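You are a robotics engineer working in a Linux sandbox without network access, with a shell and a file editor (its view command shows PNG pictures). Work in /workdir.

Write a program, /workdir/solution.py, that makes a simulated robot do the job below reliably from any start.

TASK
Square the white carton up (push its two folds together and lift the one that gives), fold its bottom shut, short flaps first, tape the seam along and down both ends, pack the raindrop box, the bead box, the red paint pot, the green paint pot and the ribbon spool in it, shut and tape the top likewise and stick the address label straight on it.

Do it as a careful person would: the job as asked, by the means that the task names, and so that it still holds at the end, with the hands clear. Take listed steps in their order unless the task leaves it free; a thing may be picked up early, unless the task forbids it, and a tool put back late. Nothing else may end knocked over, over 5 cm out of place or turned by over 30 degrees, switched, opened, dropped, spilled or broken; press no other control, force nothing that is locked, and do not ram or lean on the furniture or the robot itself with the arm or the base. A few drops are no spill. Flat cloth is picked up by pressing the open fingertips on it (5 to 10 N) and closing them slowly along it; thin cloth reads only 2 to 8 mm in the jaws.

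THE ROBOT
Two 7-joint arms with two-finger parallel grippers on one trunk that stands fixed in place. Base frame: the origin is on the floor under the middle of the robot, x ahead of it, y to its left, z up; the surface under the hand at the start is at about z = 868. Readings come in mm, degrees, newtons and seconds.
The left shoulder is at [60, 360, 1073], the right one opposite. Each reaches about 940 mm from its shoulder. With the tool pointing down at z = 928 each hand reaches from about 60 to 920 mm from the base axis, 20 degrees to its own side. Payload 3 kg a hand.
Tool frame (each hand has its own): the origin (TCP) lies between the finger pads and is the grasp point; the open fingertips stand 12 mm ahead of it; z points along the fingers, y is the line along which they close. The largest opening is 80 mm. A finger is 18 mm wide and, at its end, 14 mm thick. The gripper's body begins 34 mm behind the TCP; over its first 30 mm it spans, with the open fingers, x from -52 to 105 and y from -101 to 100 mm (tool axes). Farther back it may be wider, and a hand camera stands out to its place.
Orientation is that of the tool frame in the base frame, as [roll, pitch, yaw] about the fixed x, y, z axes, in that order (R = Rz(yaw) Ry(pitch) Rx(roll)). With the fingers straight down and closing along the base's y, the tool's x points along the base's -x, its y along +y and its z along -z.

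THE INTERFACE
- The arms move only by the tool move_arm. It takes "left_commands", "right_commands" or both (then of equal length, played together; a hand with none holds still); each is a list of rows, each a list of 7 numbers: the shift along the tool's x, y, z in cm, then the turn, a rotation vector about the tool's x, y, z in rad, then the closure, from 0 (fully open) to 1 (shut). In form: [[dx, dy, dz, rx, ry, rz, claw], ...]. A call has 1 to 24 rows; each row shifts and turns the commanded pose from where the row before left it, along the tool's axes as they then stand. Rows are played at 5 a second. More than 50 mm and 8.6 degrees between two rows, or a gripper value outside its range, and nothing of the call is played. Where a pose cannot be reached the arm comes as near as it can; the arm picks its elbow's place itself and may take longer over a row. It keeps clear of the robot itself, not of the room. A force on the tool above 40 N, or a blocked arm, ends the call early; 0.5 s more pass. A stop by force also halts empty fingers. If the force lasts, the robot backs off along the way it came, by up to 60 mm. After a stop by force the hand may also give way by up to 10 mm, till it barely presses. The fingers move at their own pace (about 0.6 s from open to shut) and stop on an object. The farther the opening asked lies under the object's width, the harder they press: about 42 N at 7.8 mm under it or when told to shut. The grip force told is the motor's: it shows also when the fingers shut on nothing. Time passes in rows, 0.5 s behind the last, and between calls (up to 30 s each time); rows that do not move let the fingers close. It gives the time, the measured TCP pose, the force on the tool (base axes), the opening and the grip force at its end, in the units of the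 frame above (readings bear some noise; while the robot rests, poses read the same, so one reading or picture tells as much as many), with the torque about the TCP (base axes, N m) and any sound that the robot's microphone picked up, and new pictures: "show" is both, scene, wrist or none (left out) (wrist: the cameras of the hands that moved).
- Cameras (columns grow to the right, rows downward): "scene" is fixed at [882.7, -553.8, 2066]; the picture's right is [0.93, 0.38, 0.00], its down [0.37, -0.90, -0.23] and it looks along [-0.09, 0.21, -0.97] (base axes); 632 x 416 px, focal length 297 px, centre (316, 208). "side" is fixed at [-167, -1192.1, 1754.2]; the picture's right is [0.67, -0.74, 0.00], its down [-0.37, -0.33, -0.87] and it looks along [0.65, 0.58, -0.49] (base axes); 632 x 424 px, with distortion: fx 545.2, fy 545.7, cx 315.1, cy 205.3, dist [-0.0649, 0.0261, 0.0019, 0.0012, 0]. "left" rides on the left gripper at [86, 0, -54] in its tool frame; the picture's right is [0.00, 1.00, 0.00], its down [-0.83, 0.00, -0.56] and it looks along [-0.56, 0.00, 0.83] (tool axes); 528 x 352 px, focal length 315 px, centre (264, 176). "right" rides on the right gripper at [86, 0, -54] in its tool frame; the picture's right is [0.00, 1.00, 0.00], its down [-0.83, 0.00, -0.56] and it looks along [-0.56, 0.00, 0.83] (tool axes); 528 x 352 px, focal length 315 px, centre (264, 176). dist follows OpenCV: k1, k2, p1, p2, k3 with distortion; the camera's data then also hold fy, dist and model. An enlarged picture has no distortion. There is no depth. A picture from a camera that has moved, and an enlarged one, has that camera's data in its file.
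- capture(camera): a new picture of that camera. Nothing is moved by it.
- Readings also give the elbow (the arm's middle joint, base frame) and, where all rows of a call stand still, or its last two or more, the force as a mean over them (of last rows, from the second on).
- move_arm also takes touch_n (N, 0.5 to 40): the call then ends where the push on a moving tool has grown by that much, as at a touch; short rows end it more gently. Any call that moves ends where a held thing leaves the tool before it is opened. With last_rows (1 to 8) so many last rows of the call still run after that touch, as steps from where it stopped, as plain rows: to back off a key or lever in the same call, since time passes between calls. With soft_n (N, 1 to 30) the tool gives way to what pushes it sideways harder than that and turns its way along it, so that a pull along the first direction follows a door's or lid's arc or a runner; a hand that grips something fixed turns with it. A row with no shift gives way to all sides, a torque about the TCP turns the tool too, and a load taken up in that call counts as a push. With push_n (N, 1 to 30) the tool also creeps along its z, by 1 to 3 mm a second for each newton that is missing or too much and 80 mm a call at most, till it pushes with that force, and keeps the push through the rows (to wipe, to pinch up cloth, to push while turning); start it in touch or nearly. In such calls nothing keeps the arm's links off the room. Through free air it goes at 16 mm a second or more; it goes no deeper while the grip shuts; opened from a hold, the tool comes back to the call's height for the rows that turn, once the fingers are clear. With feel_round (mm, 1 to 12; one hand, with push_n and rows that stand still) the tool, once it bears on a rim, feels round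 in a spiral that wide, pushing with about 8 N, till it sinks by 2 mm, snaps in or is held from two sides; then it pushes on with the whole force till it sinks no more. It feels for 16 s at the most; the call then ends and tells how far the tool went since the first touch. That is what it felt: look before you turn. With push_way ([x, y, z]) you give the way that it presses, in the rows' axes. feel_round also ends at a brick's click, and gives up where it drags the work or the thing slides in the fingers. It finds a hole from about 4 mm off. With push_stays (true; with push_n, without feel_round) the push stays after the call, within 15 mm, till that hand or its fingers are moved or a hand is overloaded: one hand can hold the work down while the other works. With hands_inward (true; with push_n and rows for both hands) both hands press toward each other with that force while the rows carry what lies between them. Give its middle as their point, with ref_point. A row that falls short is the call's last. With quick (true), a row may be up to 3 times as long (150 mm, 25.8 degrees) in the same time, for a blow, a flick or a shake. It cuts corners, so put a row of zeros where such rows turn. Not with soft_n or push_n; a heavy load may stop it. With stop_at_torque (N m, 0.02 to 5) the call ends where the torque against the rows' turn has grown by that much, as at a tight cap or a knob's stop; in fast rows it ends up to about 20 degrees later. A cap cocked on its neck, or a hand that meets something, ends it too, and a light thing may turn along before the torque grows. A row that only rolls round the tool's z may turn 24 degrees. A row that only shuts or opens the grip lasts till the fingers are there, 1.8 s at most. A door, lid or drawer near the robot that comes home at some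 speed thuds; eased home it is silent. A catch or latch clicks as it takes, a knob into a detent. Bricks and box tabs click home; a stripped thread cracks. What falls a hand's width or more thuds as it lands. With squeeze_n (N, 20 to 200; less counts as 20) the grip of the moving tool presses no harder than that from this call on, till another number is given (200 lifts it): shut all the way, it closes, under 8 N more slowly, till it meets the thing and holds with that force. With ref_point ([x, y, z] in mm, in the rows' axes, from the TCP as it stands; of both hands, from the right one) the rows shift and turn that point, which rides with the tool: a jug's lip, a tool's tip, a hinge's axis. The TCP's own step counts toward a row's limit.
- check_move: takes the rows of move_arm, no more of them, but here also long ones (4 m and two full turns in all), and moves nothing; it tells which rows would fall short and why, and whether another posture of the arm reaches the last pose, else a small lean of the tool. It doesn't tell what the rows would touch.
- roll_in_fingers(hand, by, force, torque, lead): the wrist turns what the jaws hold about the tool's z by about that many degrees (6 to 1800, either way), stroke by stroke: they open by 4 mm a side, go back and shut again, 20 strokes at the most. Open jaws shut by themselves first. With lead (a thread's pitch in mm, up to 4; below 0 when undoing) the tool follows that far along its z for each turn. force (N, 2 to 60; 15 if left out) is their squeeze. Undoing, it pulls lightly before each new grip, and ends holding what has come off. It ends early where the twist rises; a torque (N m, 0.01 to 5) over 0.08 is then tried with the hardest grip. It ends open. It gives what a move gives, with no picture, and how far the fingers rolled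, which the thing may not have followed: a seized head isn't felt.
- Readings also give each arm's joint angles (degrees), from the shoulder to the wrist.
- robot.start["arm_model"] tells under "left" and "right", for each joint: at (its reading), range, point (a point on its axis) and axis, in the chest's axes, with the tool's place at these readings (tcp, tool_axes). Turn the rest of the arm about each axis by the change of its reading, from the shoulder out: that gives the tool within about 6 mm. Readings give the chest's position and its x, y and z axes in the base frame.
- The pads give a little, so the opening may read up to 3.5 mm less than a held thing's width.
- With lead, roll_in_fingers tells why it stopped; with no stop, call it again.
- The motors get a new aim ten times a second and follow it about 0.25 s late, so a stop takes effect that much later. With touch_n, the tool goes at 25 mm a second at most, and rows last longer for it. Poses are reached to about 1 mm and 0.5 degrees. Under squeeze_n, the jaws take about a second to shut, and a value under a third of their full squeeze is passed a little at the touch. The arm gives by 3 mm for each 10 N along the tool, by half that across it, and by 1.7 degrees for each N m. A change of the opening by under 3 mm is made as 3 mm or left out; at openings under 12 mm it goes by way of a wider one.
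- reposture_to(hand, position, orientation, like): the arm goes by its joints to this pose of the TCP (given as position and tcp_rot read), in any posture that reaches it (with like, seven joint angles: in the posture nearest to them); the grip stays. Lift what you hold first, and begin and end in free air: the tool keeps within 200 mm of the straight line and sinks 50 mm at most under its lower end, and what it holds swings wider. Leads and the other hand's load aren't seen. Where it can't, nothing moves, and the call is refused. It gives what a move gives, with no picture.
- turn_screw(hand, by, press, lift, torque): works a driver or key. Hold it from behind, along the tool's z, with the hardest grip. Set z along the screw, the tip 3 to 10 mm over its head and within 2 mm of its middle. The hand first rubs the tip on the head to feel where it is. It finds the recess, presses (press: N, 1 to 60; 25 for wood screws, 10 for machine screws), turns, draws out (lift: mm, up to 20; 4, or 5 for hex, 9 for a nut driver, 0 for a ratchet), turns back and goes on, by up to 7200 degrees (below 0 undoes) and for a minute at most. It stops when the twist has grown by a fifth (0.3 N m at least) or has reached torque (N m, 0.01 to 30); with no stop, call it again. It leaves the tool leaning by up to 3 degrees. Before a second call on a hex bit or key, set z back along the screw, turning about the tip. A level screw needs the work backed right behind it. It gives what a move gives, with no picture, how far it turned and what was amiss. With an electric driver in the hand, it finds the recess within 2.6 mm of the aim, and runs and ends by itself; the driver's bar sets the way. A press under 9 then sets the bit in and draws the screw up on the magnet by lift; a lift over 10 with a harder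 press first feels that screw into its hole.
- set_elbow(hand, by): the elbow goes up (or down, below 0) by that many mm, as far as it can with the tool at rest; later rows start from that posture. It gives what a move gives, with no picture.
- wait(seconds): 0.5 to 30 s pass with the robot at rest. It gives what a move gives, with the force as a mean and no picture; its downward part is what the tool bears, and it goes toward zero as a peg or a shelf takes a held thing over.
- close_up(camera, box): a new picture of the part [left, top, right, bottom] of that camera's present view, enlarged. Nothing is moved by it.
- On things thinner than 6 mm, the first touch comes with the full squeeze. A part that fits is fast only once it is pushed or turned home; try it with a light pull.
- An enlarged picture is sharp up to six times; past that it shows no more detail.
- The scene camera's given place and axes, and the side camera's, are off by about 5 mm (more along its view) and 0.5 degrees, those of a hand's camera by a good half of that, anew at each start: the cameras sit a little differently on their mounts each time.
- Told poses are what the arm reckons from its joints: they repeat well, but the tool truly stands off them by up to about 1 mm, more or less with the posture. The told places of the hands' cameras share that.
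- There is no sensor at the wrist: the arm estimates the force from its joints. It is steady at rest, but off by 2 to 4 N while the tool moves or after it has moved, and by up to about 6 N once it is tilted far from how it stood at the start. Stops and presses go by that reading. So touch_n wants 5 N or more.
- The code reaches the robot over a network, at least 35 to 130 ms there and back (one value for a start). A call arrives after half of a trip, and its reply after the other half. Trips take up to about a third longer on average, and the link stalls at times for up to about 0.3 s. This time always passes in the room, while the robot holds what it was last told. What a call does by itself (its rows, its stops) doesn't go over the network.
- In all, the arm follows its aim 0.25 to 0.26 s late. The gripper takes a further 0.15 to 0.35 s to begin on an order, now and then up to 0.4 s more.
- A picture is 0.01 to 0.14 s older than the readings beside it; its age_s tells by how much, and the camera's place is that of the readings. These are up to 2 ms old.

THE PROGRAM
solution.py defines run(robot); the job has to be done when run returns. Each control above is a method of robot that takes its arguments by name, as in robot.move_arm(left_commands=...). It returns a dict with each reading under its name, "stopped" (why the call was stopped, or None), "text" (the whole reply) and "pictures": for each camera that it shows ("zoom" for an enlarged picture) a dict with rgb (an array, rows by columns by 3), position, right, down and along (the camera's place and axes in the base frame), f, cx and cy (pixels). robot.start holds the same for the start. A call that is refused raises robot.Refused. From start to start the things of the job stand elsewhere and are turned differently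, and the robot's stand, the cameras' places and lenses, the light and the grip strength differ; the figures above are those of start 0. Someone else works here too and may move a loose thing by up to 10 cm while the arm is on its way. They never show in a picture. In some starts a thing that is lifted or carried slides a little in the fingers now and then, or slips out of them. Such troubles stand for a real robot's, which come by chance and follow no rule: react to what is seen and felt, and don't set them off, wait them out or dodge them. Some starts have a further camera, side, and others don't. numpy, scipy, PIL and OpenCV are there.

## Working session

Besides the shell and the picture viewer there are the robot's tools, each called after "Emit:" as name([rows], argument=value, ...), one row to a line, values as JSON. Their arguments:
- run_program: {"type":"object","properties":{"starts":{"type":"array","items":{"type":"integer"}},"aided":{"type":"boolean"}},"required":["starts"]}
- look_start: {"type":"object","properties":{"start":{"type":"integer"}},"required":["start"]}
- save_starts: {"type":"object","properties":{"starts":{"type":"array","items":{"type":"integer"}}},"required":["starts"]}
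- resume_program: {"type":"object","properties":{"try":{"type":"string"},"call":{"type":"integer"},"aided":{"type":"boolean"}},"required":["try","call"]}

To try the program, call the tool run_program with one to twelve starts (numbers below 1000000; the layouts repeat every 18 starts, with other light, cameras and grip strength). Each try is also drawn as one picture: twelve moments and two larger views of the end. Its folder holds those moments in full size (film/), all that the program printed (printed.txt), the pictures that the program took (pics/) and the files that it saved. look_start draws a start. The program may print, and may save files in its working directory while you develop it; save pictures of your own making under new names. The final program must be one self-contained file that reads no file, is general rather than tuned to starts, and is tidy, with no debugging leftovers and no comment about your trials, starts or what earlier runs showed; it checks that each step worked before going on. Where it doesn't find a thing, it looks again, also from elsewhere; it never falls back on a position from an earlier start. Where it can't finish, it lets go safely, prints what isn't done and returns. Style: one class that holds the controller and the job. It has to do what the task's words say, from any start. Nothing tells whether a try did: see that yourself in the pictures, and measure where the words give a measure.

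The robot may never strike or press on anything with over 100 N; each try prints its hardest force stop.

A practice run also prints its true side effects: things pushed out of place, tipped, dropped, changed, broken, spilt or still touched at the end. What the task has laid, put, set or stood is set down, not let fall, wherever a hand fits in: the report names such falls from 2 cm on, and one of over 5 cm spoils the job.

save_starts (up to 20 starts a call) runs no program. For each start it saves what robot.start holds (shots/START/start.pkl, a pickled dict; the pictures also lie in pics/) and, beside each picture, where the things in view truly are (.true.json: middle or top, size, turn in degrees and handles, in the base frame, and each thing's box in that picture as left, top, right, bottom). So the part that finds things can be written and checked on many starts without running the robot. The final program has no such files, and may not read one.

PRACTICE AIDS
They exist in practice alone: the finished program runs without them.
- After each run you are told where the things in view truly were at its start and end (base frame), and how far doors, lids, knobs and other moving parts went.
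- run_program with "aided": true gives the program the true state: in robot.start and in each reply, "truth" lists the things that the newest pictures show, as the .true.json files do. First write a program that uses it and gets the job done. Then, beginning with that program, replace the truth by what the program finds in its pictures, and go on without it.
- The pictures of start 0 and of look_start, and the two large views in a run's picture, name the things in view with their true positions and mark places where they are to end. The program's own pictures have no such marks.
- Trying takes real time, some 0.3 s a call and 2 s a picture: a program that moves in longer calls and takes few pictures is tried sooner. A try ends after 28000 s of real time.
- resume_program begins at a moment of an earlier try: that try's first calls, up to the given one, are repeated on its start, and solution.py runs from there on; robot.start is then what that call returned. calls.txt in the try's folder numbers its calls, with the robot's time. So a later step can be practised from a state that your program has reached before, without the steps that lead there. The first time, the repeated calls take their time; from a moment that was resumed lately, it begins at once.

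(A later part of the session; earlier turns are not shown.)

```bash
                       REACH - 10 - stretch("right", 185, -207),
                       15) - abs(yaw) / 20 - place[1] / 100

        x, y, yaw = max(itertools.product(np.arange(120, 240, 10) + self.edge, range(-280, -20, 10),
                                          range(-15, 30, 5)), key=room)
        self.station = vec(x, y, BENCH), yaw

    def squaring_place(self):
        roll = self.gun[0] + turn(Z, self.gun[1]) @ vec(37, 11, 0)
        return vec(self.edge + 100, max(roll[1] + 52 + 65 - FLAT[2], -200), BENCH)

    # ------------------------------------------------------------ small things

    def hand_room(self, p, yaw, opening, obstacles):
        """Room round a hand that points down with its TCP at p; obstacles: (outline, top)."""
        reach = opening / 2
        parts = [((-9, 9, reach, reach + 15), -TIP), ((-9, 9, -reach - 15, -reach), -TIP),
                 ((-11, 11, -reach - 26, reach + 26), 14), ((-20, 20, -101, 101), 34),
                 ((20, 52, -17, 17), 43), ((-110, -20, -13, 13), 48), ((-50, 50, -50, 50), 105)]
        return min([gap(outline(p, yaw, *box), shape) for box, height in parts
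                    for shape, top in obstacles if top + 3 > p[2] + height], default=99)

    def obstacles(self, but=None):
        found = [(self.feeder_outline(), BENCH + 77)]
        found += [(self.thing_outline(name), BENCH + THINGS[name][2])
                  for name in self.things if name != but]
        if self.carton is not None:
            found.append((outline(*self.carton, -HALF_LONG, HALF_LONG, -HALF_WIDE, HALF_WIDE),
                          BENCH + 200))
        return found

    def choose_grasp(self, name, hands, off_centre=0):
        """The roomiest grasp: hand, TCP, yaw, and the thing's width between the jaws."""
        width, length, height, is_round = THINGS[name]
        middle, lie = self.things[name]
        turns = range(0, 360, 15) if is_round else (0, 180, 90, 270) if length < 70 else (0, 180)
        obstacles, options = self.obstacles(but=name), []
        for hand, by in itertools.product(hands, turns):
            yaw, across = lie + by, by % 180 == 0 or is_round
            p = middle - turn(Z, yaw) @ X * (off_centre if across else off_centre / 2)
            p[2] = BENCH + max(height - 9, 17)
            span = width if across else length
            leftmost = outline(p, yaw, -110, 52, -101, 101)[:, 1].max()
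            score = (min(self.hand_room(p, yaw, span + 16, obstacles), 14)
                     + min(REACH - norm((p - SHOULDER[hand])[:2]), 0) / 2
                     + min(self.unwound(hand, p, yaw)[1] - 40, 0) / 3
                     - max(leftmost - 380, 0) / 10 - (0 if across else 5)
                     - abs(wrap(yaw)) / 200 - norm(p - SHOULDER[hand]) / 200)
            options.append((score, hand, p, yaw, span))
        return max(options, key=lambda option: option[0])[1:]

    def take(self, name, hands, clear, off_centre=0):
        """Picks a thing up to the height `clear`; tells the hand and the TCP's height on it."""
        for _ in range(4):
            hand = self.choose_grasp(name, hands, off_centre)[0]
            self.park(*(other for other in HANDS if other != hand))
            self.look_at_thing(name, hand, clear)
            _, p, yaw, span = self.choose_grasp(name, (hand,), off_centre)
            way = self.swing(hand, vec(p[0], p[1], max(clear, self.aim[hand][0][2] - 80)), yaw, span + 16)
            if not self.move(**{hand: way + [(p + 60 * Z,)]}):
                continue
            self.settle(hand)
            if self.confirm_thing(name, hand) and self.move(
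                    mm=12, options={"touch_n": 9}, **{hand: [(p, down(yaw))]}):
                self.jaws(hand, span - 9)
                self.move(mm=20, **{hand: [(vec(p[0], p[1], clear),)]})
                if abs(self.width(hand) - span) < 6:
                    return hand, p[2] - BENCH, span
                self.move(**{hand: [(p + 3 * Z,)]})
                self.jaws(hand, 80)
            self.move(**{hand: [(vec(*self.aim[hand][0][:2], clear),)]})
            self.settle(hand)
        raise Stuck(f"could not pick up the {name}")

    def set_down(self, hand, p, span):
        """Lowers what the hand holds to p, or till it bears, and lets go."""
        self.must(mm=20, **{hand: [(p + 14 * Z,)]})
        self.feel(hand, -Z, 3, 15, step=2.5)
        self.jaws(hand, min(span + 10, 80))

    def free_spot(self, name, least_y):
        """A place and yaw on the left where a thing can wait and be picked up again."""
        obstacles = self.obstacles(but=name)
        width, length = THINGS[name][:2]

        def worth(place):
            p, yaw = vec(place[0], place[1], BENCH + 20), place[2]
            shape = outline(p, yaw, -length / 2, length / 2, -width / 2, width / 2)
            return (min(min(gap(shape, other) for other, _ in obstacles), 45)
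                    + min(self.hand_room(p, yaw, width + 16, obstacles), 15)
                    + min(REACH - 20 - norm((p - SHOULDER["left"])[:2]), 0)
                    - max(outline(p, yaw, -110, 52, -101, 101)[:, 1].max() - 380, 0) / 2
                    - place[1] / 50)

        x, y, yaw = max(itertools.product(np.arange(55, 300, 15) + self.edge,
                                          np.arange(least_y + 30, 340, 15), (0, -90)), key=worth)
        return vec(x, y, BENCH), yaw

    def clear_bench(self):
        """Moves the things that lie where the carton is to be worked on."""
        place = self.squaring_place()
        zones = [outline(place, 0, -175, 175, -340, 175), outline(*self.flat, -160, 160, -330, 130),
                 outline(*self.station, -175, 230, -200, 215)]
        least_y = max(zone[:, 1].max() for zone in zones)
        for name in sorted(self.things, key=lambda n: -self.things[n][0][1]):
            for _ in range(3):
                if min(gap(self.thing_outline(name), zone) for zone in zones) > 0:
                    break
                hand, height, span = self.take(name, HANDS, BENCH + 125)
                spot, yaw = self.free_spot(name, least_y)
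                if norm((spot - SHOULDER[hand])[:2]) > REACH:
                    spot = vec(self.edge + 60, 0, BENCH) + self.relay_offset(name)
                self.must(**{hand: self.swing(hand, spot + 125 * Z, yaw)})
                self.set_down(hand, spot + height * Z, span)
                self.shift(**{hand: 100 * Z})
                self.things[name] = spot, yaw + (0 if span == THINGS[name][0] else 90)
        self.park(*HANDS)

    # ------------------------------------------------------------- squaring up

    def slide_flat(self):
        """Slides the flat carton under the fingertips to where both hands reach its folds."""
        goal = self.squaring_place()
        for _ in range(5):
            self.find_flat()
            middle, yaw = self.flat
            if norm((middle - goal)[:2]) < 12 and abs(yaw) < 2.5:
                return
            start = middle + turn(Z, yaw) @ vec(0, -100, 0)
            end = goal + vec(0, -100, 0)
            start[2] = end[2] = BENCH + 15 + TIP
            self.must(right=self.swing("right", start + 120 * Z, yaw, 80) + [(start + 8 * Z,)])
            if self.feel("right", -Z, 6, 16, step=1) is None:
                raise Stuck("the flat carton is not under the hand")
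            end[2] = self.aim["right"][0][2]
            self.must(mm=10, deg=2, right=[(end, down())])
            self.shift(right=100 * Z)
        raise Stuck("could not slide the flat carton into place")

    def square_up(self):
        """Pushes the folds together, lifts the right one, and takes the tube between the hands."""
        middle, yaw = self.flat
        M = turn(Z, yaw)

        def at(y, z, R=None, opening=None):
            return vec(middle[0], middle[1], BENCH) + M @ vec(0, y, z), None if R is None else M @ R, opening

        ends = {"left": FLAT[3] + 12, "right": FLAT[2] - 12}
        for hand in HANDS:
            p = at(ends[hand] + SIDE[hand] * 10, 130)[0]
            self.must(**{hand: self.swing(hand, p, yaw - 90, 40)})
        self.must(mm=20, **{hand: [at(ends[hand] + SIDE[hand] * 10, 15.5)] for hand in HANDS})
        if not self.squeeze(M @ Y, 24, 22):
            raise Stuck("the flat carton's folds were not felt")
        fold = (M.T @ (self.aim["right"][0] - middle))[1]
        stop = (M.T @ (self.aim["left"][0] - middle))[1]

        def arc(angle):
            s, c = sincos(angle)
            return at(fold + 200 * (1 - c) - min(max(angle - 5, 0), 15) * 0.3,
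                      9 + 200 * s - max(angle - 20, 0) * 0.2)

        self.must(mm=8, right=[arc(5), arc(10)])
        self.must(mm=8, right=[arc(20), arc(30), arc(40), arc(50)],
                  left=[at(stop + k, 15.5, turn(X, -k) @ down(-90)) for k in (2, 3, 4, 5)])
        self.check_raised()
        self.must(mm=8, left=[at(stop + 20, 25)])
        self.must(left=[at(stop + 60, 190, down(-90))])
        self.must(mm=10, right=[arc(60), arc(70), arc(80), arc(88)])

        wall = fold + 200 - 12
        inward = {hand: -SIDE[hand] * Y for hand in HANDS}
        self.must(left=[at(wall + 330, 190, frame(-Y, Z), 50), at(wall + 330, 162, frame(-Y, -X)),
                        at(wall + 275, 162)])
        self.must(mm=15, right=[at(wall - 6, 178, turn(X, 45) @ down(-90)), at(wall - 8, 165, frame(Y, Z)),
                                at(wall - 8, 162, frame(inward["right"], -X), 50)])
        self.must(mm=8, left=[at(wall + 265, 162)], right=[at(wall, 162)])
        if not self.squeeze(M @ Y, 6, 14):
            raise Stuck("the squared carton was not felt between the hands")

    def squeeze(self, across, newtons, limit):
        """Brings the hands together till they press with that force."""
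        def push():
            return (self.force("left") - self.force("right")) @ across / 2

        before, gone = push(), 0
        while gone < limit:
            missing = newtons - (push() - before)
            if missing <= 0:
                return True
            step = float(np.clip(missing * 0.16, 0.5, 2))
            self.shift(left=-across * step, right=across * step)
            gone += step
        return False

    def carry(self, middle, yaw, roll, tilt=0, mm=25):
        """Moves what is pinched between the hands; at roll 0 their cameras are on top."""
        half = self.pinch_half
        ways = {}
        for hand in HANDS:
            R = turn(Z, yaw) @ turn(Y, roll) @ frame(-SIDE[hand] * Y, Z) @ turn(Y, -tilt)
            tip = middle + turn(Z, yaw) @ Y * SIDE[hand] * (half + 9 * abs(sincos(tilt)[0]))
            ways[hand] = [(tip - TIP * R[:, 2], R)]
        self.must(mm=mm, deg=6, **ways)

    def pinch_middle(self):
        tips = [self.aim[hand][0] + TIP * self.aim[hand][1][:, 2] for hand in HANDS]
        return (tips[0] + tips[1]) / 2, norm(tips[0] - tips[1]) / 2

    def lower_pinched(self, across):
        """Sets what is pinched down on the bench and draws the hands back."""
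        before = self.force("left")[2] + self.force("right")[2]
        for _ in range(14):
            self.shift(left=-1.5 * Z, right=-1.5 * Z)
            if self.force("left")[2] + self.force("right")[2] - before > 5:
                break
        self.shift(mm=3, left=9 * across, right=-9 * across)
        self.shift(left=50 * across + 30 * Z, right=-50 * across + 30 * Z)

    def stand_up(self):
        """Stands the tube on its top flaps."""
        middle, self.pinch_half = self.pinch_middle()
        yaw = self.flat[1]
        goal = vec(self.edge + 185, self.station[0][1] - 50, BENCH)
        goal[1] = min(goal[1], self.feeder_outline()[:, 1].min() - 165)
        over = goal + vec(58, 0, 265)
        self.carry(vec(middle[0], middle[1], over[2]), yaw, -90)
        self.carry(over, 0, 0)
        self.carry(goal + vec(58, 0, 146 + 9), 0, 0)
        self.lower_pinched(Y)
        self.carton, self.top = (goal, 90), TOP_UPTURNED
        self.park(*HANDS)

    def turn_to_station(self):
        """Takes the carton by a long flap and brings it, seam outward, to its station."""
        goal, goal_yaw = self.station
        for _ in range(4):
            self.find_carton(0)
            middle, yaw = self.carton
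            if norm((middle - goal)[:2]) < 14 and abs(yaw - goal_yaw) < 6:
                return
            p = self.at(0, -LONG_HINGE, 76)
            self.must(right=self.swing("right", p + 90 * Z, yaw, 44))
            self.must(mm=15, right=[(p,)])
            self.jaws("right", 0)
            if self.width("right") < 1.5:
                raise Stuck("missed the carton's flap")
            self.shift(mm=5, right=22 * Z)
            way = []
            for k in np.linspace(0, 1, 10)[1:]:
                self.carton = middle + (goal - middle) * k ** 2, yaw + (goal_yaw - yaw) * k
                way.append(self.at(0, -LONG_HINGE, 98, down()))
            self.must(mm=15, deg=5, right=way)
            self.shift(mm=5, right=-22 * Z)
            self.jaws("right", 44)
            self.shift(right=90 * Z)
        raise Stuck("could not turn the carton to its place")

    # ----------------------------------------------------------------- folding

    def on_long_flap(self, hand, angle, x, radius=72, off=0, tilt=None):
        """Way point for shut fingers on the outside of that hand's long flap."""
        side = SIDE[hand]
        s, c = sincos(angle)
        R = turn(X, -side * (90 - (min(angle, 55) if tilt is None else tilt))) @ down()
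        return self.at(x, side * (LONG_HINGE - radius * s + (4 + off) * c),
                       radius * c + (4 + off) * s, R, 0, back=TIP)

    def fold_short_flaps(self):
        """Bears on each short flap's edge and leads it in; ends holding both down."""
        R = turn(X, 28) @ down(-90)

        def on_edge(end, angle, off=0):
            s, c = sincos(angle)
            radius = FLAP - 2.5 + off
            return self.at(end * (SHORT_HINGE - radius * s + 8 * s), 2, radius * c + 1 * s, R, 0, back=TIP)

        self.must(right=self.swing("right", self.at(-SHORT_HINGE, 0, 160), self.carton[1] - 90, 0))
        for end in (-1, 1):
            self.must(right=[on_edge(end, 0, 45), on_edge(end, 0, 12)])
            self.must(mm=4, right=[on_edge(end, 0)])
            self.must(mm=7, right=[on_edge(end, angle) for angle in range(4, 101, 8)])
            self.must(mm=15, right=[on_edge(end, angle, off) for angle, off in ((75, 0), (50, 0), (35, 40))])
        self.must(right=[self.at(0, 2, 110, R, 76, back=TIP)] * 3)
        self.must(mm=8, right=[self.at(0, 2, z, R, opening, back=TIP)
                               for z, opening in ((75, 76), (55, 60), (30, 45), (10, 40), (-4, 40))])

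    def fold_long_flaps(self):
        """Folds the left long flap over the short ones while they are held, then the right."""
        def flap(hand, angles, **how):
            return [self.on_long_flap(hand, angle, -60 if hand == "left" else 20, **how) for angle in angles]

        start = flap("left", [0], off=60)[0]
        self.must(left=[(start[0] + 130 * Z, start[1], 0), start] + flap("left", [0], off=15))
        self.press(left=flap("left", (5, 15, 30, 45, 60)))
        R = turn(X, 28) @ down(-90)
        self.must(mm=15, right=[self.at(0, -30, 70, R, 40), self.at(0, -50, 160, R, 0)])
        self.press(left=flap("left", (75, 90)))
        start = flap("right", [0], off=60)[0]
        self.must(right=[self.at(0, -200, 170, R), (start[0] + 60 * Z, start[1])] + flap("right", [0], off=15))
        self.press(right=flap("right", (15, 30, 45, 60, 75, 90), radius=60))
        self.must(mm=10, left=flap("left", (75, 60)) + flap("left", [40], off=80),
                  right=flap("right", (75, 60), radius=60) + flap("right", [40], off=80))

    def press(self, **ways):
        """Goes through way points one by one and gives up where a flap resists."""
        (hand, way), = ways.items()
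        before = self.force(hand)
        for point in way:
            self.must(mm=8, **{hand: [point]})
            if norm(self.force(hand) - before) > 22:
                raise Stuck("a flap is jammed")

    # ------------------------------------------------------------------ taping

    def hold_flaps(self):
        """The left hand presses both long flaps flat at the seam's near end."""
        R = turn(Y, -30) @ down()
        self.must(left=[self.at(-85, 0, 130, R, 80, back=TIP)] * 3 + [self.at(-85, 0, 82, R, 80, back=TIP)])
        self.must(mm=8, left=[self.at(-85, 0, z, R, opening, back=TIP)
                              for z, opening in ((60, 75), (40, 56), (20, 46), (8, 44), (0.5, 44))])

    def take_gun(self):
        for _ in range(3):
            self.find_gun()
            middle, yaw = self.gun
            p = middle + turn(Z, yaw) @ GUN_GRIP
            self.must(right=self.swing("right", p + 90 * Z, yaw, 52))
            if self.move(mm=15, options={"touch_n": 10}, right=[(p,)]):
                self.jaws("right", 0)
                if abs(self.width("right") - 22) < 3:
                    self.shift(mm=20, right=120 * Z)
                    return
                self.jaws("right", 52)
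            self.shift(right=120 * Z)
            self.settle("right")
        raise Stuck("could not pick up the tape gun")

    def put_gun_back(self):
        middle, yaw = self.gun
        p = middle + turn(Z, yaw) @ GUN_GRIP
        self.must(mm=30, right=[(p + 250 * Z, down(yaw)), (p + 12 * Z,)])
        self.feel("right", -Z, 5, 16, step=2)
        self.jaws("right", 52)
        self.shift(right=120 * Z)

    def roller_at(self, x, z, slope):
        """Way point that puts the gun's roller there; at slope 90 its nose points down."""
        s, c = sincos(slope)
        nose, roll = vec(c, 0, -s), vec(s, 0, c)
        G = np.column_stack([nose, roll, np.cross(nose, roll)])
        return self.at(*(vec(x, 0, z) + G @ (GUN_GRIP - GUN_ROLLER)), G @ down(), 0)

    def roll_tape(self):
        """Up the far end, along the seam, down the near end, and off."""
        along = turn(Z, self.carton[1]) @ X
        low = -58
        start = self.roller_at(HALF_LONG + 40, 90, 100)
        self.must(mm=30, right=[(self.aim["right"][0] + 200 * Z,), start])
        self.must(mm=20, right=[self.roller_at(HALF_LONG + 40, low, 100), self.roller_at(HALF_LONG + 24, low, 100)])
        free = self.force("right")
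        gone = self.feel("right", -along, 5.5, 36, step=2)
        if gone is None:
            raise Stuck("the tape gun did not meet the carton")
        x = HALF_LONG + 24 - gone
        self.heard = ""
        self.must(mm=6, right=[self.roller_at(x, 0, 100), self.roller_at(x + 2, 8, 98),
                               self.roller_at(x - 3, 16, 95), self.roller_at(HALF_LONG - 10, 17, 90)])
        z = 17 - (self.feel("right", -Z, 7, 16) or 0)

        def along_top(stops, z):
            for x, slope in stops:
                self.must(mm=8, deg=3, right=[self.roller_at(x, z, slope)])
                z += float(np.clip((self.force("right")[2] - free[2] - 8) * 0.3, -2, 2))
            return z

        z = along_top(((85, 85), (55, 80), (20, 80), (-20, 80)), z)
        if "rip" not in self.heard:
            raise Stuck("the tape did not stick")
        self.shift(left=15 * Z)
        self.must(left=[self.at(-90, 100, 50, turn(Y, -30) @ down(), 0),
                        self.on_long_flap("left", 90, 0, 30, off=20, tilt=45),
                        self.on_long_flap("left", 90, 0, 30, off=6, tilt=45)])
        self.feel("left", -Z, 18, 14)
        z = along_top(((-40, 68), (-60, 56), (-80, 46), (-100, 40), (-HALF_LONG + 4, 38)), z)
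        x = -HALF_LONG - ROLLER - 5
        self.must(mm=5, deg=3, right=[self.roller_at(-HALF_LONG - 8, z + 2, 36), self.roller_at(x, 2, 34),
                                      self.roller_at(x, -10, 32)])
        x += self.feel("right", along, 6, 24) or 0
        self.must(mm=6, right=[self.roller_at(x, low, 32)])
        self.cut_tape(x, low)

    def cut_tape(self, x, z):
        for slope in (40, 46, 52, 58, 64):
            self.must(mm=6, deg=3, right=[self.roller_at(x - 3, z, slope)])
        self.must(mm=8, right=[self.roller_at(x - 30, z, 64)])

E
cat > aid.py <<'E'

import pickle, base64, os, traceback
from PIL import Image
np.set_printoptions(precision=1,suppress=True,linewidth=170)
_log=open('log.txt','w')
def log(*a): print(*a,file=_log,flush=True)
EDGES=[510,425,432,435,385,372,375,488,385,470,437,452,520,490,385,485,430,430]
LABELS=[(858,50),(765,21),(763,29),(816,-88),(754,-50),(730,12),(749,120),(808,100),(708,-50),(871,-29),(753,78),(808,100),(870,48),(808,150),(786,-31),(772,88),(805,-76),(758,150)]
class Tap:
    def __init__(s,robot,owner): s.r=robot; s.o=owner; s.start=robot.start; s.Refused=robot.Refused
    def __getattr__(s,name):
        f=getattr(s.r,name)
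        def g(**k):
            r=f(**k); s.o.note(name,r,k); return r
        return g
class Dev(Packer):
    def __init__(s,robot):
        s.truth={}; s.time=robot.start.get('time_s',0); s.n=0
        for t in robot.start.get('truth') or []: s.truth[t['name']]=t
        super().__init__(Tap(robot,s))
    def note(s,name,r,k):
        for t in r.get('truth') or []: s.truth[t['name']]=t
        s.time=r.get('time_s',s.time)
        if name not in('move_arm','reposture_to'): return
        who=[f.name for f in traceback.extract_stack() if f.name not in('g','note','move','must','shift','run','work','<module>','_run_code','_run_module_code','run_path','_run_module_as_main','<lambda>')][-2:]
        o=f"{r['time_s']:.0f} {'.'.join(who)}"
        for h in HANDS:
            if h+'_commands' in k or k.get('hand')==h:
                q=vec(*r[h+'_joint angles']); m=np.minimum(q-vec(-164,-99,-164,6,-164,-33,-209),vec(164,99,164,174,164,179,119)-q)
                o+=f" {h[0].upper()}{np.round(r[h+'_position']).astype(int)} F{np.round(r[h+'_ft_force']).astype(int)} w{r[h+'_gripper_width']:.0f}"+(f' q{m.argmin()+1}!{m.min():.0f}' if m.min()<8 else '')
                if name=='reposture_to': o+=f' q{q.astype(int)}'
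        if r.get('heard'): o+=' heard='+r['heard']
        if r.get('stopped'): o+=' STOP '+str(r['stopped'])[:80]
        for l in r['text'].split('\n'):
            if 'short by' in l: o+=' SHORT '+l[l.find('(row'):][:90]
        log(o+' |'+s.ptxt())
    def ptxt(s):
        o=''
        for n,t in s.truth.items():
            if n=='white carton': o=f" C{np.array(t['centre']).astype(int)} y{t['yaw']:.0f} t{t['tilt']}"+o
            elif 'now' in t and abs(t['now'])>2.5 and n.split()[2:] not in(['back','wall'],['right','wall']): o+=' '+''.join(w[0] for w in n.split()[2:4])+f"{t['now']:.0f}"
        return o
    def snap(s,name,p=None,mm=600,cam='side'):
        if cam not in s.cams: return
        c=s.cams[cam]; H,W=c['shape']
        p=s.at(0,0,0) if p is None else p; d=p-c['position']; z=d@c['along']
        u=c['cx']+c['f']*(d@c['right'])/z; v=c['cy']+c['f']*(d@c['down'])/z; w=min(mm/2*c['f']/z,H*.74)
        u=np.clip(u,w,W-w); v=np.clip(v,w/1.5,H-w/1.5)
        r=s.robot.close_up(camera=cam,box=[int(u-w),int(v-w/1.5),int(u+w),int(v+w/1.5)])
        Image.fromarray(r['pictures']['zoom']['rgb']).save(f'a{s.time:04.0f}_{name}.png')
    def refresh(s):
        for c in s.cams: s.robot.capture(camera=c)
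    def checkpoint(s,name):
        st={k:v for k,v in s.__dict__.items() if k not in('robot','reply')}
        pickle.dump(st,open(f'state_{name}.pkl','wb')); log(f'== {name} t={s.time}')
class Aided(Dev):
    def survey(s):
        s.refresh(); s.place_things(); s.find_flat(); s.find_gun()
        L=s.truth['address label']; s.label=vec(*L['centre']),L['yaw']+90
        k=min(range(18),key=lambda i:norm(vec(*LABELS[i])-s.label[0][:2])+abs(EDGES[i]+150-s.flat[0][0])*.05); s.edge=EDGES[k]
    def place_things(s):
        for n in THINGS: s.things[n]=None; s.look_at_thing(n)
    def look_at_thing(s,n,hand=None,clear=None):
        if hand: s.refresh()
        t=s.truth[n]; s.things[n]=vec(*t['centre'][:2],BENCH),t['yaw']+90
    def confirm_thing(s,n,hand): return True
    def find_flat(s):
        s.refresh(); t=s.truth['white carton left top flap']; b=s.truth['white carton left wall']; f=s.truth.get('white carton')
        yaw=s.truth['white carton inside']['yaw']+90
        s.flat=vec(*s.truth['white carton inside']['top'][:2],BENCH)+turn(Z,yaw)@X*40,yaw
    def find_gun(s):
        if 'red tape gun' not in s.truth:
            s.must(right=s.swing('right',vec(s.flat[0][0]+80,s.flat[0][1]-440,1150),0)); s.robot.capture(camera='right')
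        elif s.carton is not None:
            s.must(right=s.swing('right',vec(*s.gun[0][:2],1150)+80*X,0)); s.robot.capture(camera='right')
        t=s.truth['red tape gun']; s.gun=vec(*t['centre']),t['yaw']
    def find_carton(s,flaps):
        s.refresh(); t=s.truth['white carton inside']; yaw=s.carton[1]+wrap(t['yaw']-s.carton[1],180)
        s.carton=vec(*t['top'][:2],BENCH),yaw; log('carton',s.carton)
    def check_raised(s): pass
def run(robot):
    s=KIND(robot); names=[n for n,_ in STAGES]; first=0
    s.cams={k:{**{a:(np.array(b) if isinstance(b,list) else b) for a,b in p.items() if a!='rgb'},'shape':p['rgb'].shape[:2]} for k,p in robot.start.get('pictures',{}).items() if k in('scene','side')}
    if STATE:
        s.__dict__.update(pickle.loads(base64.b64decode(STATE))); first=names.index(FROM); s.reply=robot.wait(seconds=.5); s.refresh()
    for name,f in STAGES[first:]:
        s.checkpoint(name)
        try: f(s)
        except Stuck as e:
            log('STUCK',name,e); print('STUCK',name,e); s.snap('stuck',s.aim['right'][0],800); return
        if name==UNTIL: break
    s.checkpoint('end')
E
cat > stages.py <<'E'
def _plan(s): s.park(*HANDS); s.survey(); s.choose_station(); log('edge',s.edge,'station',s.station,'square',s.squaring_place(),'gun',s.gun)
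def _square(s): s.square_up(); s.snap('pinch',s.aim['left'][0]-130*Y,800)
def _shut(s): s.fold_short_flaps(); s.snap('shorts'); s.fold_long_flaps(); s.snap('longs')
def _hold(s): s.park('right'); s.find_carton(45); s.hold_flaps(); s.take_gun()
def _tape(s): s.roll_tape(); s.snap('cut',s.at(-100,0,0),450); s.snap('cut',None,450,'scene')
STAGES=[('plan',_plan),('clear',lambda s:s.clear_bench()),('slide',lambda s:s.slide_flat()),('square',_square),('stand',lambda s:s.stand_up()),
 ('turn',lambda s:s.turn_to_station()),('shut',_shut),('hold',_hold),('tape',_tape)]
E
cat > b.py <<'E'
# usage: b.py KIND UNTIL [run FROM]
import sys,glob,base64,pickle,os,py_compile
kind,until=sys.argv[1:3]; state=None; frm=None
if len(sys.argv)>3:
    run=sorted(glob.glob('/workdir/runs/*'))[-1] if sys.argv[3]=='-' else glob.glob(f'/workdir/runs/{sys.argv[3]}*')[0]; frm=sys.argv[4]
    raw=open(f'{run}/state_{frm}.pkl','rb').read(); state=base64.b64encode(raw).decode(); t=pickle.loads(raw)['time']
    n=[int(l.split()[0]) for l in open(run+'/calls.txt') if float(l.split()[1])<=t+.01][-1]; print('resume',os.path.basename(run),n)
src=''.join(open(f).read() for f in ('head.py','job.py','job2.py','see.py','aid.py','stages.py') if os.path.exists(f))
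open('../solution.py','w').write(src+f'KIND={kind}\nUNTIL={until!r}\nFROM={frm!r}\nSTATE={state!r}\n'); py_compile.compile('../solution.py',doraise=True)
E
cat > G <<'E'
#!/usr/bin/env python3
# condensed log of a run: G [run] [from-stage] [to-stage]; repeated callers are folded to their last line
import sys,glob,re
a=sys.argv[1:]+[None]*3
run=sorted(glob.glob('/workdir/runs/*'))[-1] if a[0] in(None,'-') else glob.glob(f'/workdir/runs/{a[0]}*')[0]
on=a[1] is None; L=[]
for l in open(run+'/log.txt'):
    l=re.sub(r' +',' ',l.rstrip()).replace('[ ','[')
    if l.startswith('== '):
        if l.split()[1]==a[1]: on=True
        if l.split()[1]==a[2]: on=False
    if on: L.append(l)
prev=None
for i,l in enumerate(L):
    w=l.split(); nxt=L[i+1].split() if i+1<len(L) else []
    if len(w)>1 and len(nxt)>1 and w[1]==nxt[1] and re.search('feel|squeeze|lower_pinched|park',w[1]) and not re.search('STOP|SHORT|heard',l): continue
    if '|' in l:
        h,t=l.split('|',1); l=h+('|'+t if t!=prev else ''); prev=t
    print(l[:200])
E
chmod +x G; python3 b.py Aided tape; grep -h '"red tape\|tape gun' ../shots/*/pics/*.true.json | wc -l
```

```text
0
```

Emit:
run_program(starts=[13], aided=true)

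```text
start 13: the program ran to its end; ended at 118 s after 93 calls; force stops 0; side effects: order carton right is still touched; order carton back is still touched; order carton left is still touched; picture: runs/030_start13/film.png
truly, at the start (base frame, mm): white carton middle [660.0, -80.0, 870.0], turned -90.0 degrees; raindrop box middle [681.0, 88.0, 884.0], turned 57.0 degrees; white carton inside top [620.0, -80.0, 971.0], turned -90.0 degrees; bead box middle [653.0, 230.0, 885.0], turned -104.0 degrees; red paint pot middle [560.0, 86.0, 890.0], turned 61.0 degrees; green paint pot middle [641.0, 294.0, 890.0], turned 172.0 degrees; ribbon spool middle [526.0, 324.0, 881.0], turned 68.0 degrees; address label middle [808.0, 150.0, 943.0], turned -90.0 degrees; white carton back wall middle [660.0, -280.0, 881.0], turned to 178.0 degrees (shut 90.0, open 0.0); white carton back bottom flap middle [564.0, -280.0, 881.0], turned to 0.0 degrees (shut 90.0, open 0.0); white carton left wall middle [660.0, -65.0, 877.0], turned to 2.0 degrees (shut 90.0, open 0.0); white carton right wall middle [660.0, -295.0, 873.0], turned to 2.0 degrees (shut 90.0, open 0.0); white carton left bottom flap middle [568.0, -65.0, 877.0], turned to 0.0 degrees (shut 90.0, open 0.0); white carton front bottom flap middle [564.0, -80.0, 870.0], turned to 0.0 degrees (shut 90.0, open 0.0); white carton back top flap middle [756.0, -280.0, 881.0], turned to 0.0 degrees (shut 90.0, open 0.0); white carton left top flap middle [752.0, -65.0, 877.0], turned to 0.0 degrees (shut 90.0, open 0.0)
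truly, at the end (base frame, mm): white carton middle [593.0, -67.0, 870.0], turned -90.0 degrees; raindrop box middle [546.0, 231.0, 884.0], turned 90.0 degrees; white carton inside top [553.0, -67.0, 971.0], turned -90.0 degrees; bead box middle [653.0, 230.0, 885.0], turned -104.0 degrees; red paint pot middle [754.0, 277.0, 890.0], turned -30.0 degrees; green paint pot middle [641.0, 294.0, 890.0], turned 172.0 degrees; ribbon spool middle [526.0, 324.0, 881.0], turned 68.0 degrees; address label middle [808.0, 150.0, 943.0], turned -90.0 degrees; white carton left wall middle [593.0, -52.0, 877.0], turned to 2.0 degrees (shut 90.0, open 0.0); white carton back wall middle [591.0, -267.0, 881.0], turned to 178.0 degrees (shut 90.0, open 0.0); white carton left top flap middle [685.0, -53.0, 877.0], turned to 0.0 degrees (shut 90.0, open 0.0); white carton left bottom flap middle [500.0, -51.0, 877.0], turned to 0.0 degrees (shut 90.0, open 0.0); white carton right top flap middle [684.0, -283.0, 873.0], turned to -0.0 degrees (shut 90.0, open 0.0); white carton right bottom flap middle [499.0, -282.0, 873.0], turned to -0.0 degrees (shut 90.0, open 0.0); red tape gun middle [669.0, -516.0, 897.0], turned 10.0 degrees; white carton back top flap middle [688.0, -268.0, 881.0], turned to 0.0 degrees (shut 90.0, open 0.0)
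truly, parts that move: white carton back wall turns from 90 (shut) to 0 (open) degrees: 178 at the start, 178 to 178 on the way, 178 at the end; white carton back bottom flap turns from 90 (shut) to 0 (open) degrees: 0 at the start, 0 to 0 on the way, 0 at the end; white carton left wall turns from 90 (shut) to 0 (open) degrees: 2 at the start, 2 to 2 on the way, 2 at the end; white carton right wall turns from 90 (shut) to 0 (open) degrees: 2 at the start, 2 to 2 on the way, 2 at the end; white carton left bottom flap turns from 90 (shut) to 0 (open) degrees: 0 at the start, 0 to 0 on the way, 0 at the end; white carton front bottom flap turns from 90 (shut) to 0 (open) degrees: 0 at the start, 0 to 0 on the way, 0 at the end; white carton back top flap turns from 90 (shut) to 0 (open) degrees: 0 at the start, 0 to 0 on the way, 0 at the end; white carton left top flap turns from 90 (shut) to 0 (open) degrees: 0 at the start, 0 to 0 on the way, 0 at the end
STUCK square the flat carton's folds were not felt
```

```bash
cd /workdir/dev; ./G | head -70
```

```text
== plan t=0.0
7 _plan.park R[401 -399 1230] F[-2 2 -1] w80 q[-6 -38 0 131 0 87 -6] | C[660 -80 870] y-90 t0
11 survey.find_gun R[739 -521 1150] F[-1 0 -2] w80 
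edge 490 station (array([650., -40., 868.]), -10) square [590. -66.7 868. ] gun (array([669., -516., 897.]), 10.0)
== clear t=10.7
16 take.park R[400 -400 1230] F[-2 0 -1] w80 q[-7 -38 0 131 0 87 -6] 
21 clear_bench.take L[681 88 950] F[0 0 0] w66 
24 clear_bench.take L[680 88 896] F[0 0 -1] w66 STOP stopped in row 5 (left hand): the force on the tool changed by as much as was as 
25 clear_bench.take L[681 88 993] F[1 0 0] w66 
27 clear_bench.take L[682 88 951] F[0 0 0] w66 
30 clear_bench.take L[680 86 894] F[-3 -1 0] w66 STOP stopped in row 6 (left hand): the force on the tool changed by as much as was as 
32 clear_bench.take L[680 88 994] F[0 1 0] w66 
33 clear_bench.take L[681 88 950] F[-1 -1 0] w66 
36 clear_bench.take L[681 88 892] F[-3 0 1] w66 
38 take.jaws L[681 88 892] F[-3 0 1] w49 
40 clear_bench.take L[680 88 994] F[0 0 -2] w49 
41 clear_bench L[545 232 993] F[-1 0 0] w49 
43 clear_bench.set_down L[546 232 905] F[0 0 -2] w49 
48 set_down.feel L[546 232 892] F[-1 0 2] w49 
50 set_down.jaws L[546 232 890] F[-1 0 0] w60 
51 clear_bench L[545 232 990] F[0 0 -1] w60 
53 clear_bench.take L[560 86 964] F[0 0 0] w56 
56 clear_bench.take L[560 86 905] F[0 0 -1] w56 
58 take.jaws L[560 86 904] F[0 0 -1] w40 
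60 clear_bench.take L[560 86 994] F[0 0 -3] w40 
63 clear_bench L[754 278 992] F[-1 0 -1] w40 
65 clear_bench.set_down L[754 278 917] F[0 0 -1] w40 
70 set_down.feel L[754 278 904] F[0 0 2] w40 
72 set_down.jaws L[754 278 902] F[0 0 0] w50 
73 clear_bench L[754 278 1002] F[1 0 -1] w50 
78 clear_bench.park L[400 400 1230] F[-1 0 -1] w50 q[-7 -38 0 131 0 87 -7] 
== slide t=78.5
82 slide_flat R[660 -180 903] F[-2 0 0] w80 
93 slide_flat.feel R[659 -180 894] F[-4 0 7] w80 | C[660 -80 871] y-90 t0
95 slide_flat R[590 -167 894] F[2 -1 4] w80 | C[592 -67 871] y-90 t0
97 slide_flat R[588 -166 993] F[0 1 0] w80 | C[592 -67 870] y-90 t0
== square t=96.8
101 _square.square_up L[592 70 1000] F[0 1 -1] w41 
104 _square.square_up R[590 -404 999] F[-2 1 -2] w40 
106 _square.square_up L[592 70 886] F[-1 0 0] w41 R[591 -403 884] F[-1 0 -1] w40 
117 square_up.squeeze L[594 56 885] F[-1 22 2] w41 R[591 -391 884] F[0 -22 -2] w40 | C[593 -67 870] y-90 t0
STUCK square the flat carton's folds were not felt
```

```bash
cd /workdir; ls; ls dev; wc -l dev/*.py
```

```text
__pycache__
dev
pics
runs
shots
solution.py
start0
summ.py
G
L
aid.py
b.py
e1.py
e10.py
e11.py
e12.py
e13.py
e14.py
e15.py
e16.py
e17.py
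e18.py
e19.py
e2.py
e3.py
e4.py
e5.py
e6.py
e7.py
e8.py
e9.py
gun.py
gunmeas.py
handview.py
head.py
job.py
kin.py
lib.py
maps.py
mk.sh
sheet.py
stages.py
   92 dev/aid.py
    9 dev/b.py
   12 dev/e1.py
   14 dev/e10.py
   23 dev/e11.py
   15 dev/e12.py
   18 dev/e13.py
   22 dev/e14.py
   21 dev/e15.py
   30 dev/e16.py
   25 dev/e17.py
   24 dev/e18.py
   16 dev/e19.py
   19 dev/e2.py
   11 dev/e3.py
   32 dev/e4.py
    5 dev/e5.py
    8 dev/e6.py
   24 dev/e7.py
    9 dev/e8.py
   20 dev/e9.py
   11 dev/gun.py
   23 dev/gunmeas.py
   15 dev/handview.py
  242 dev/head.py
  423 dev/job.py
   56 dev/kin.py
  146 dev/lib.py
   17 dev/maps.py
   12 dev/sheet.py
    7 dev/stages.py
 1401 total
```

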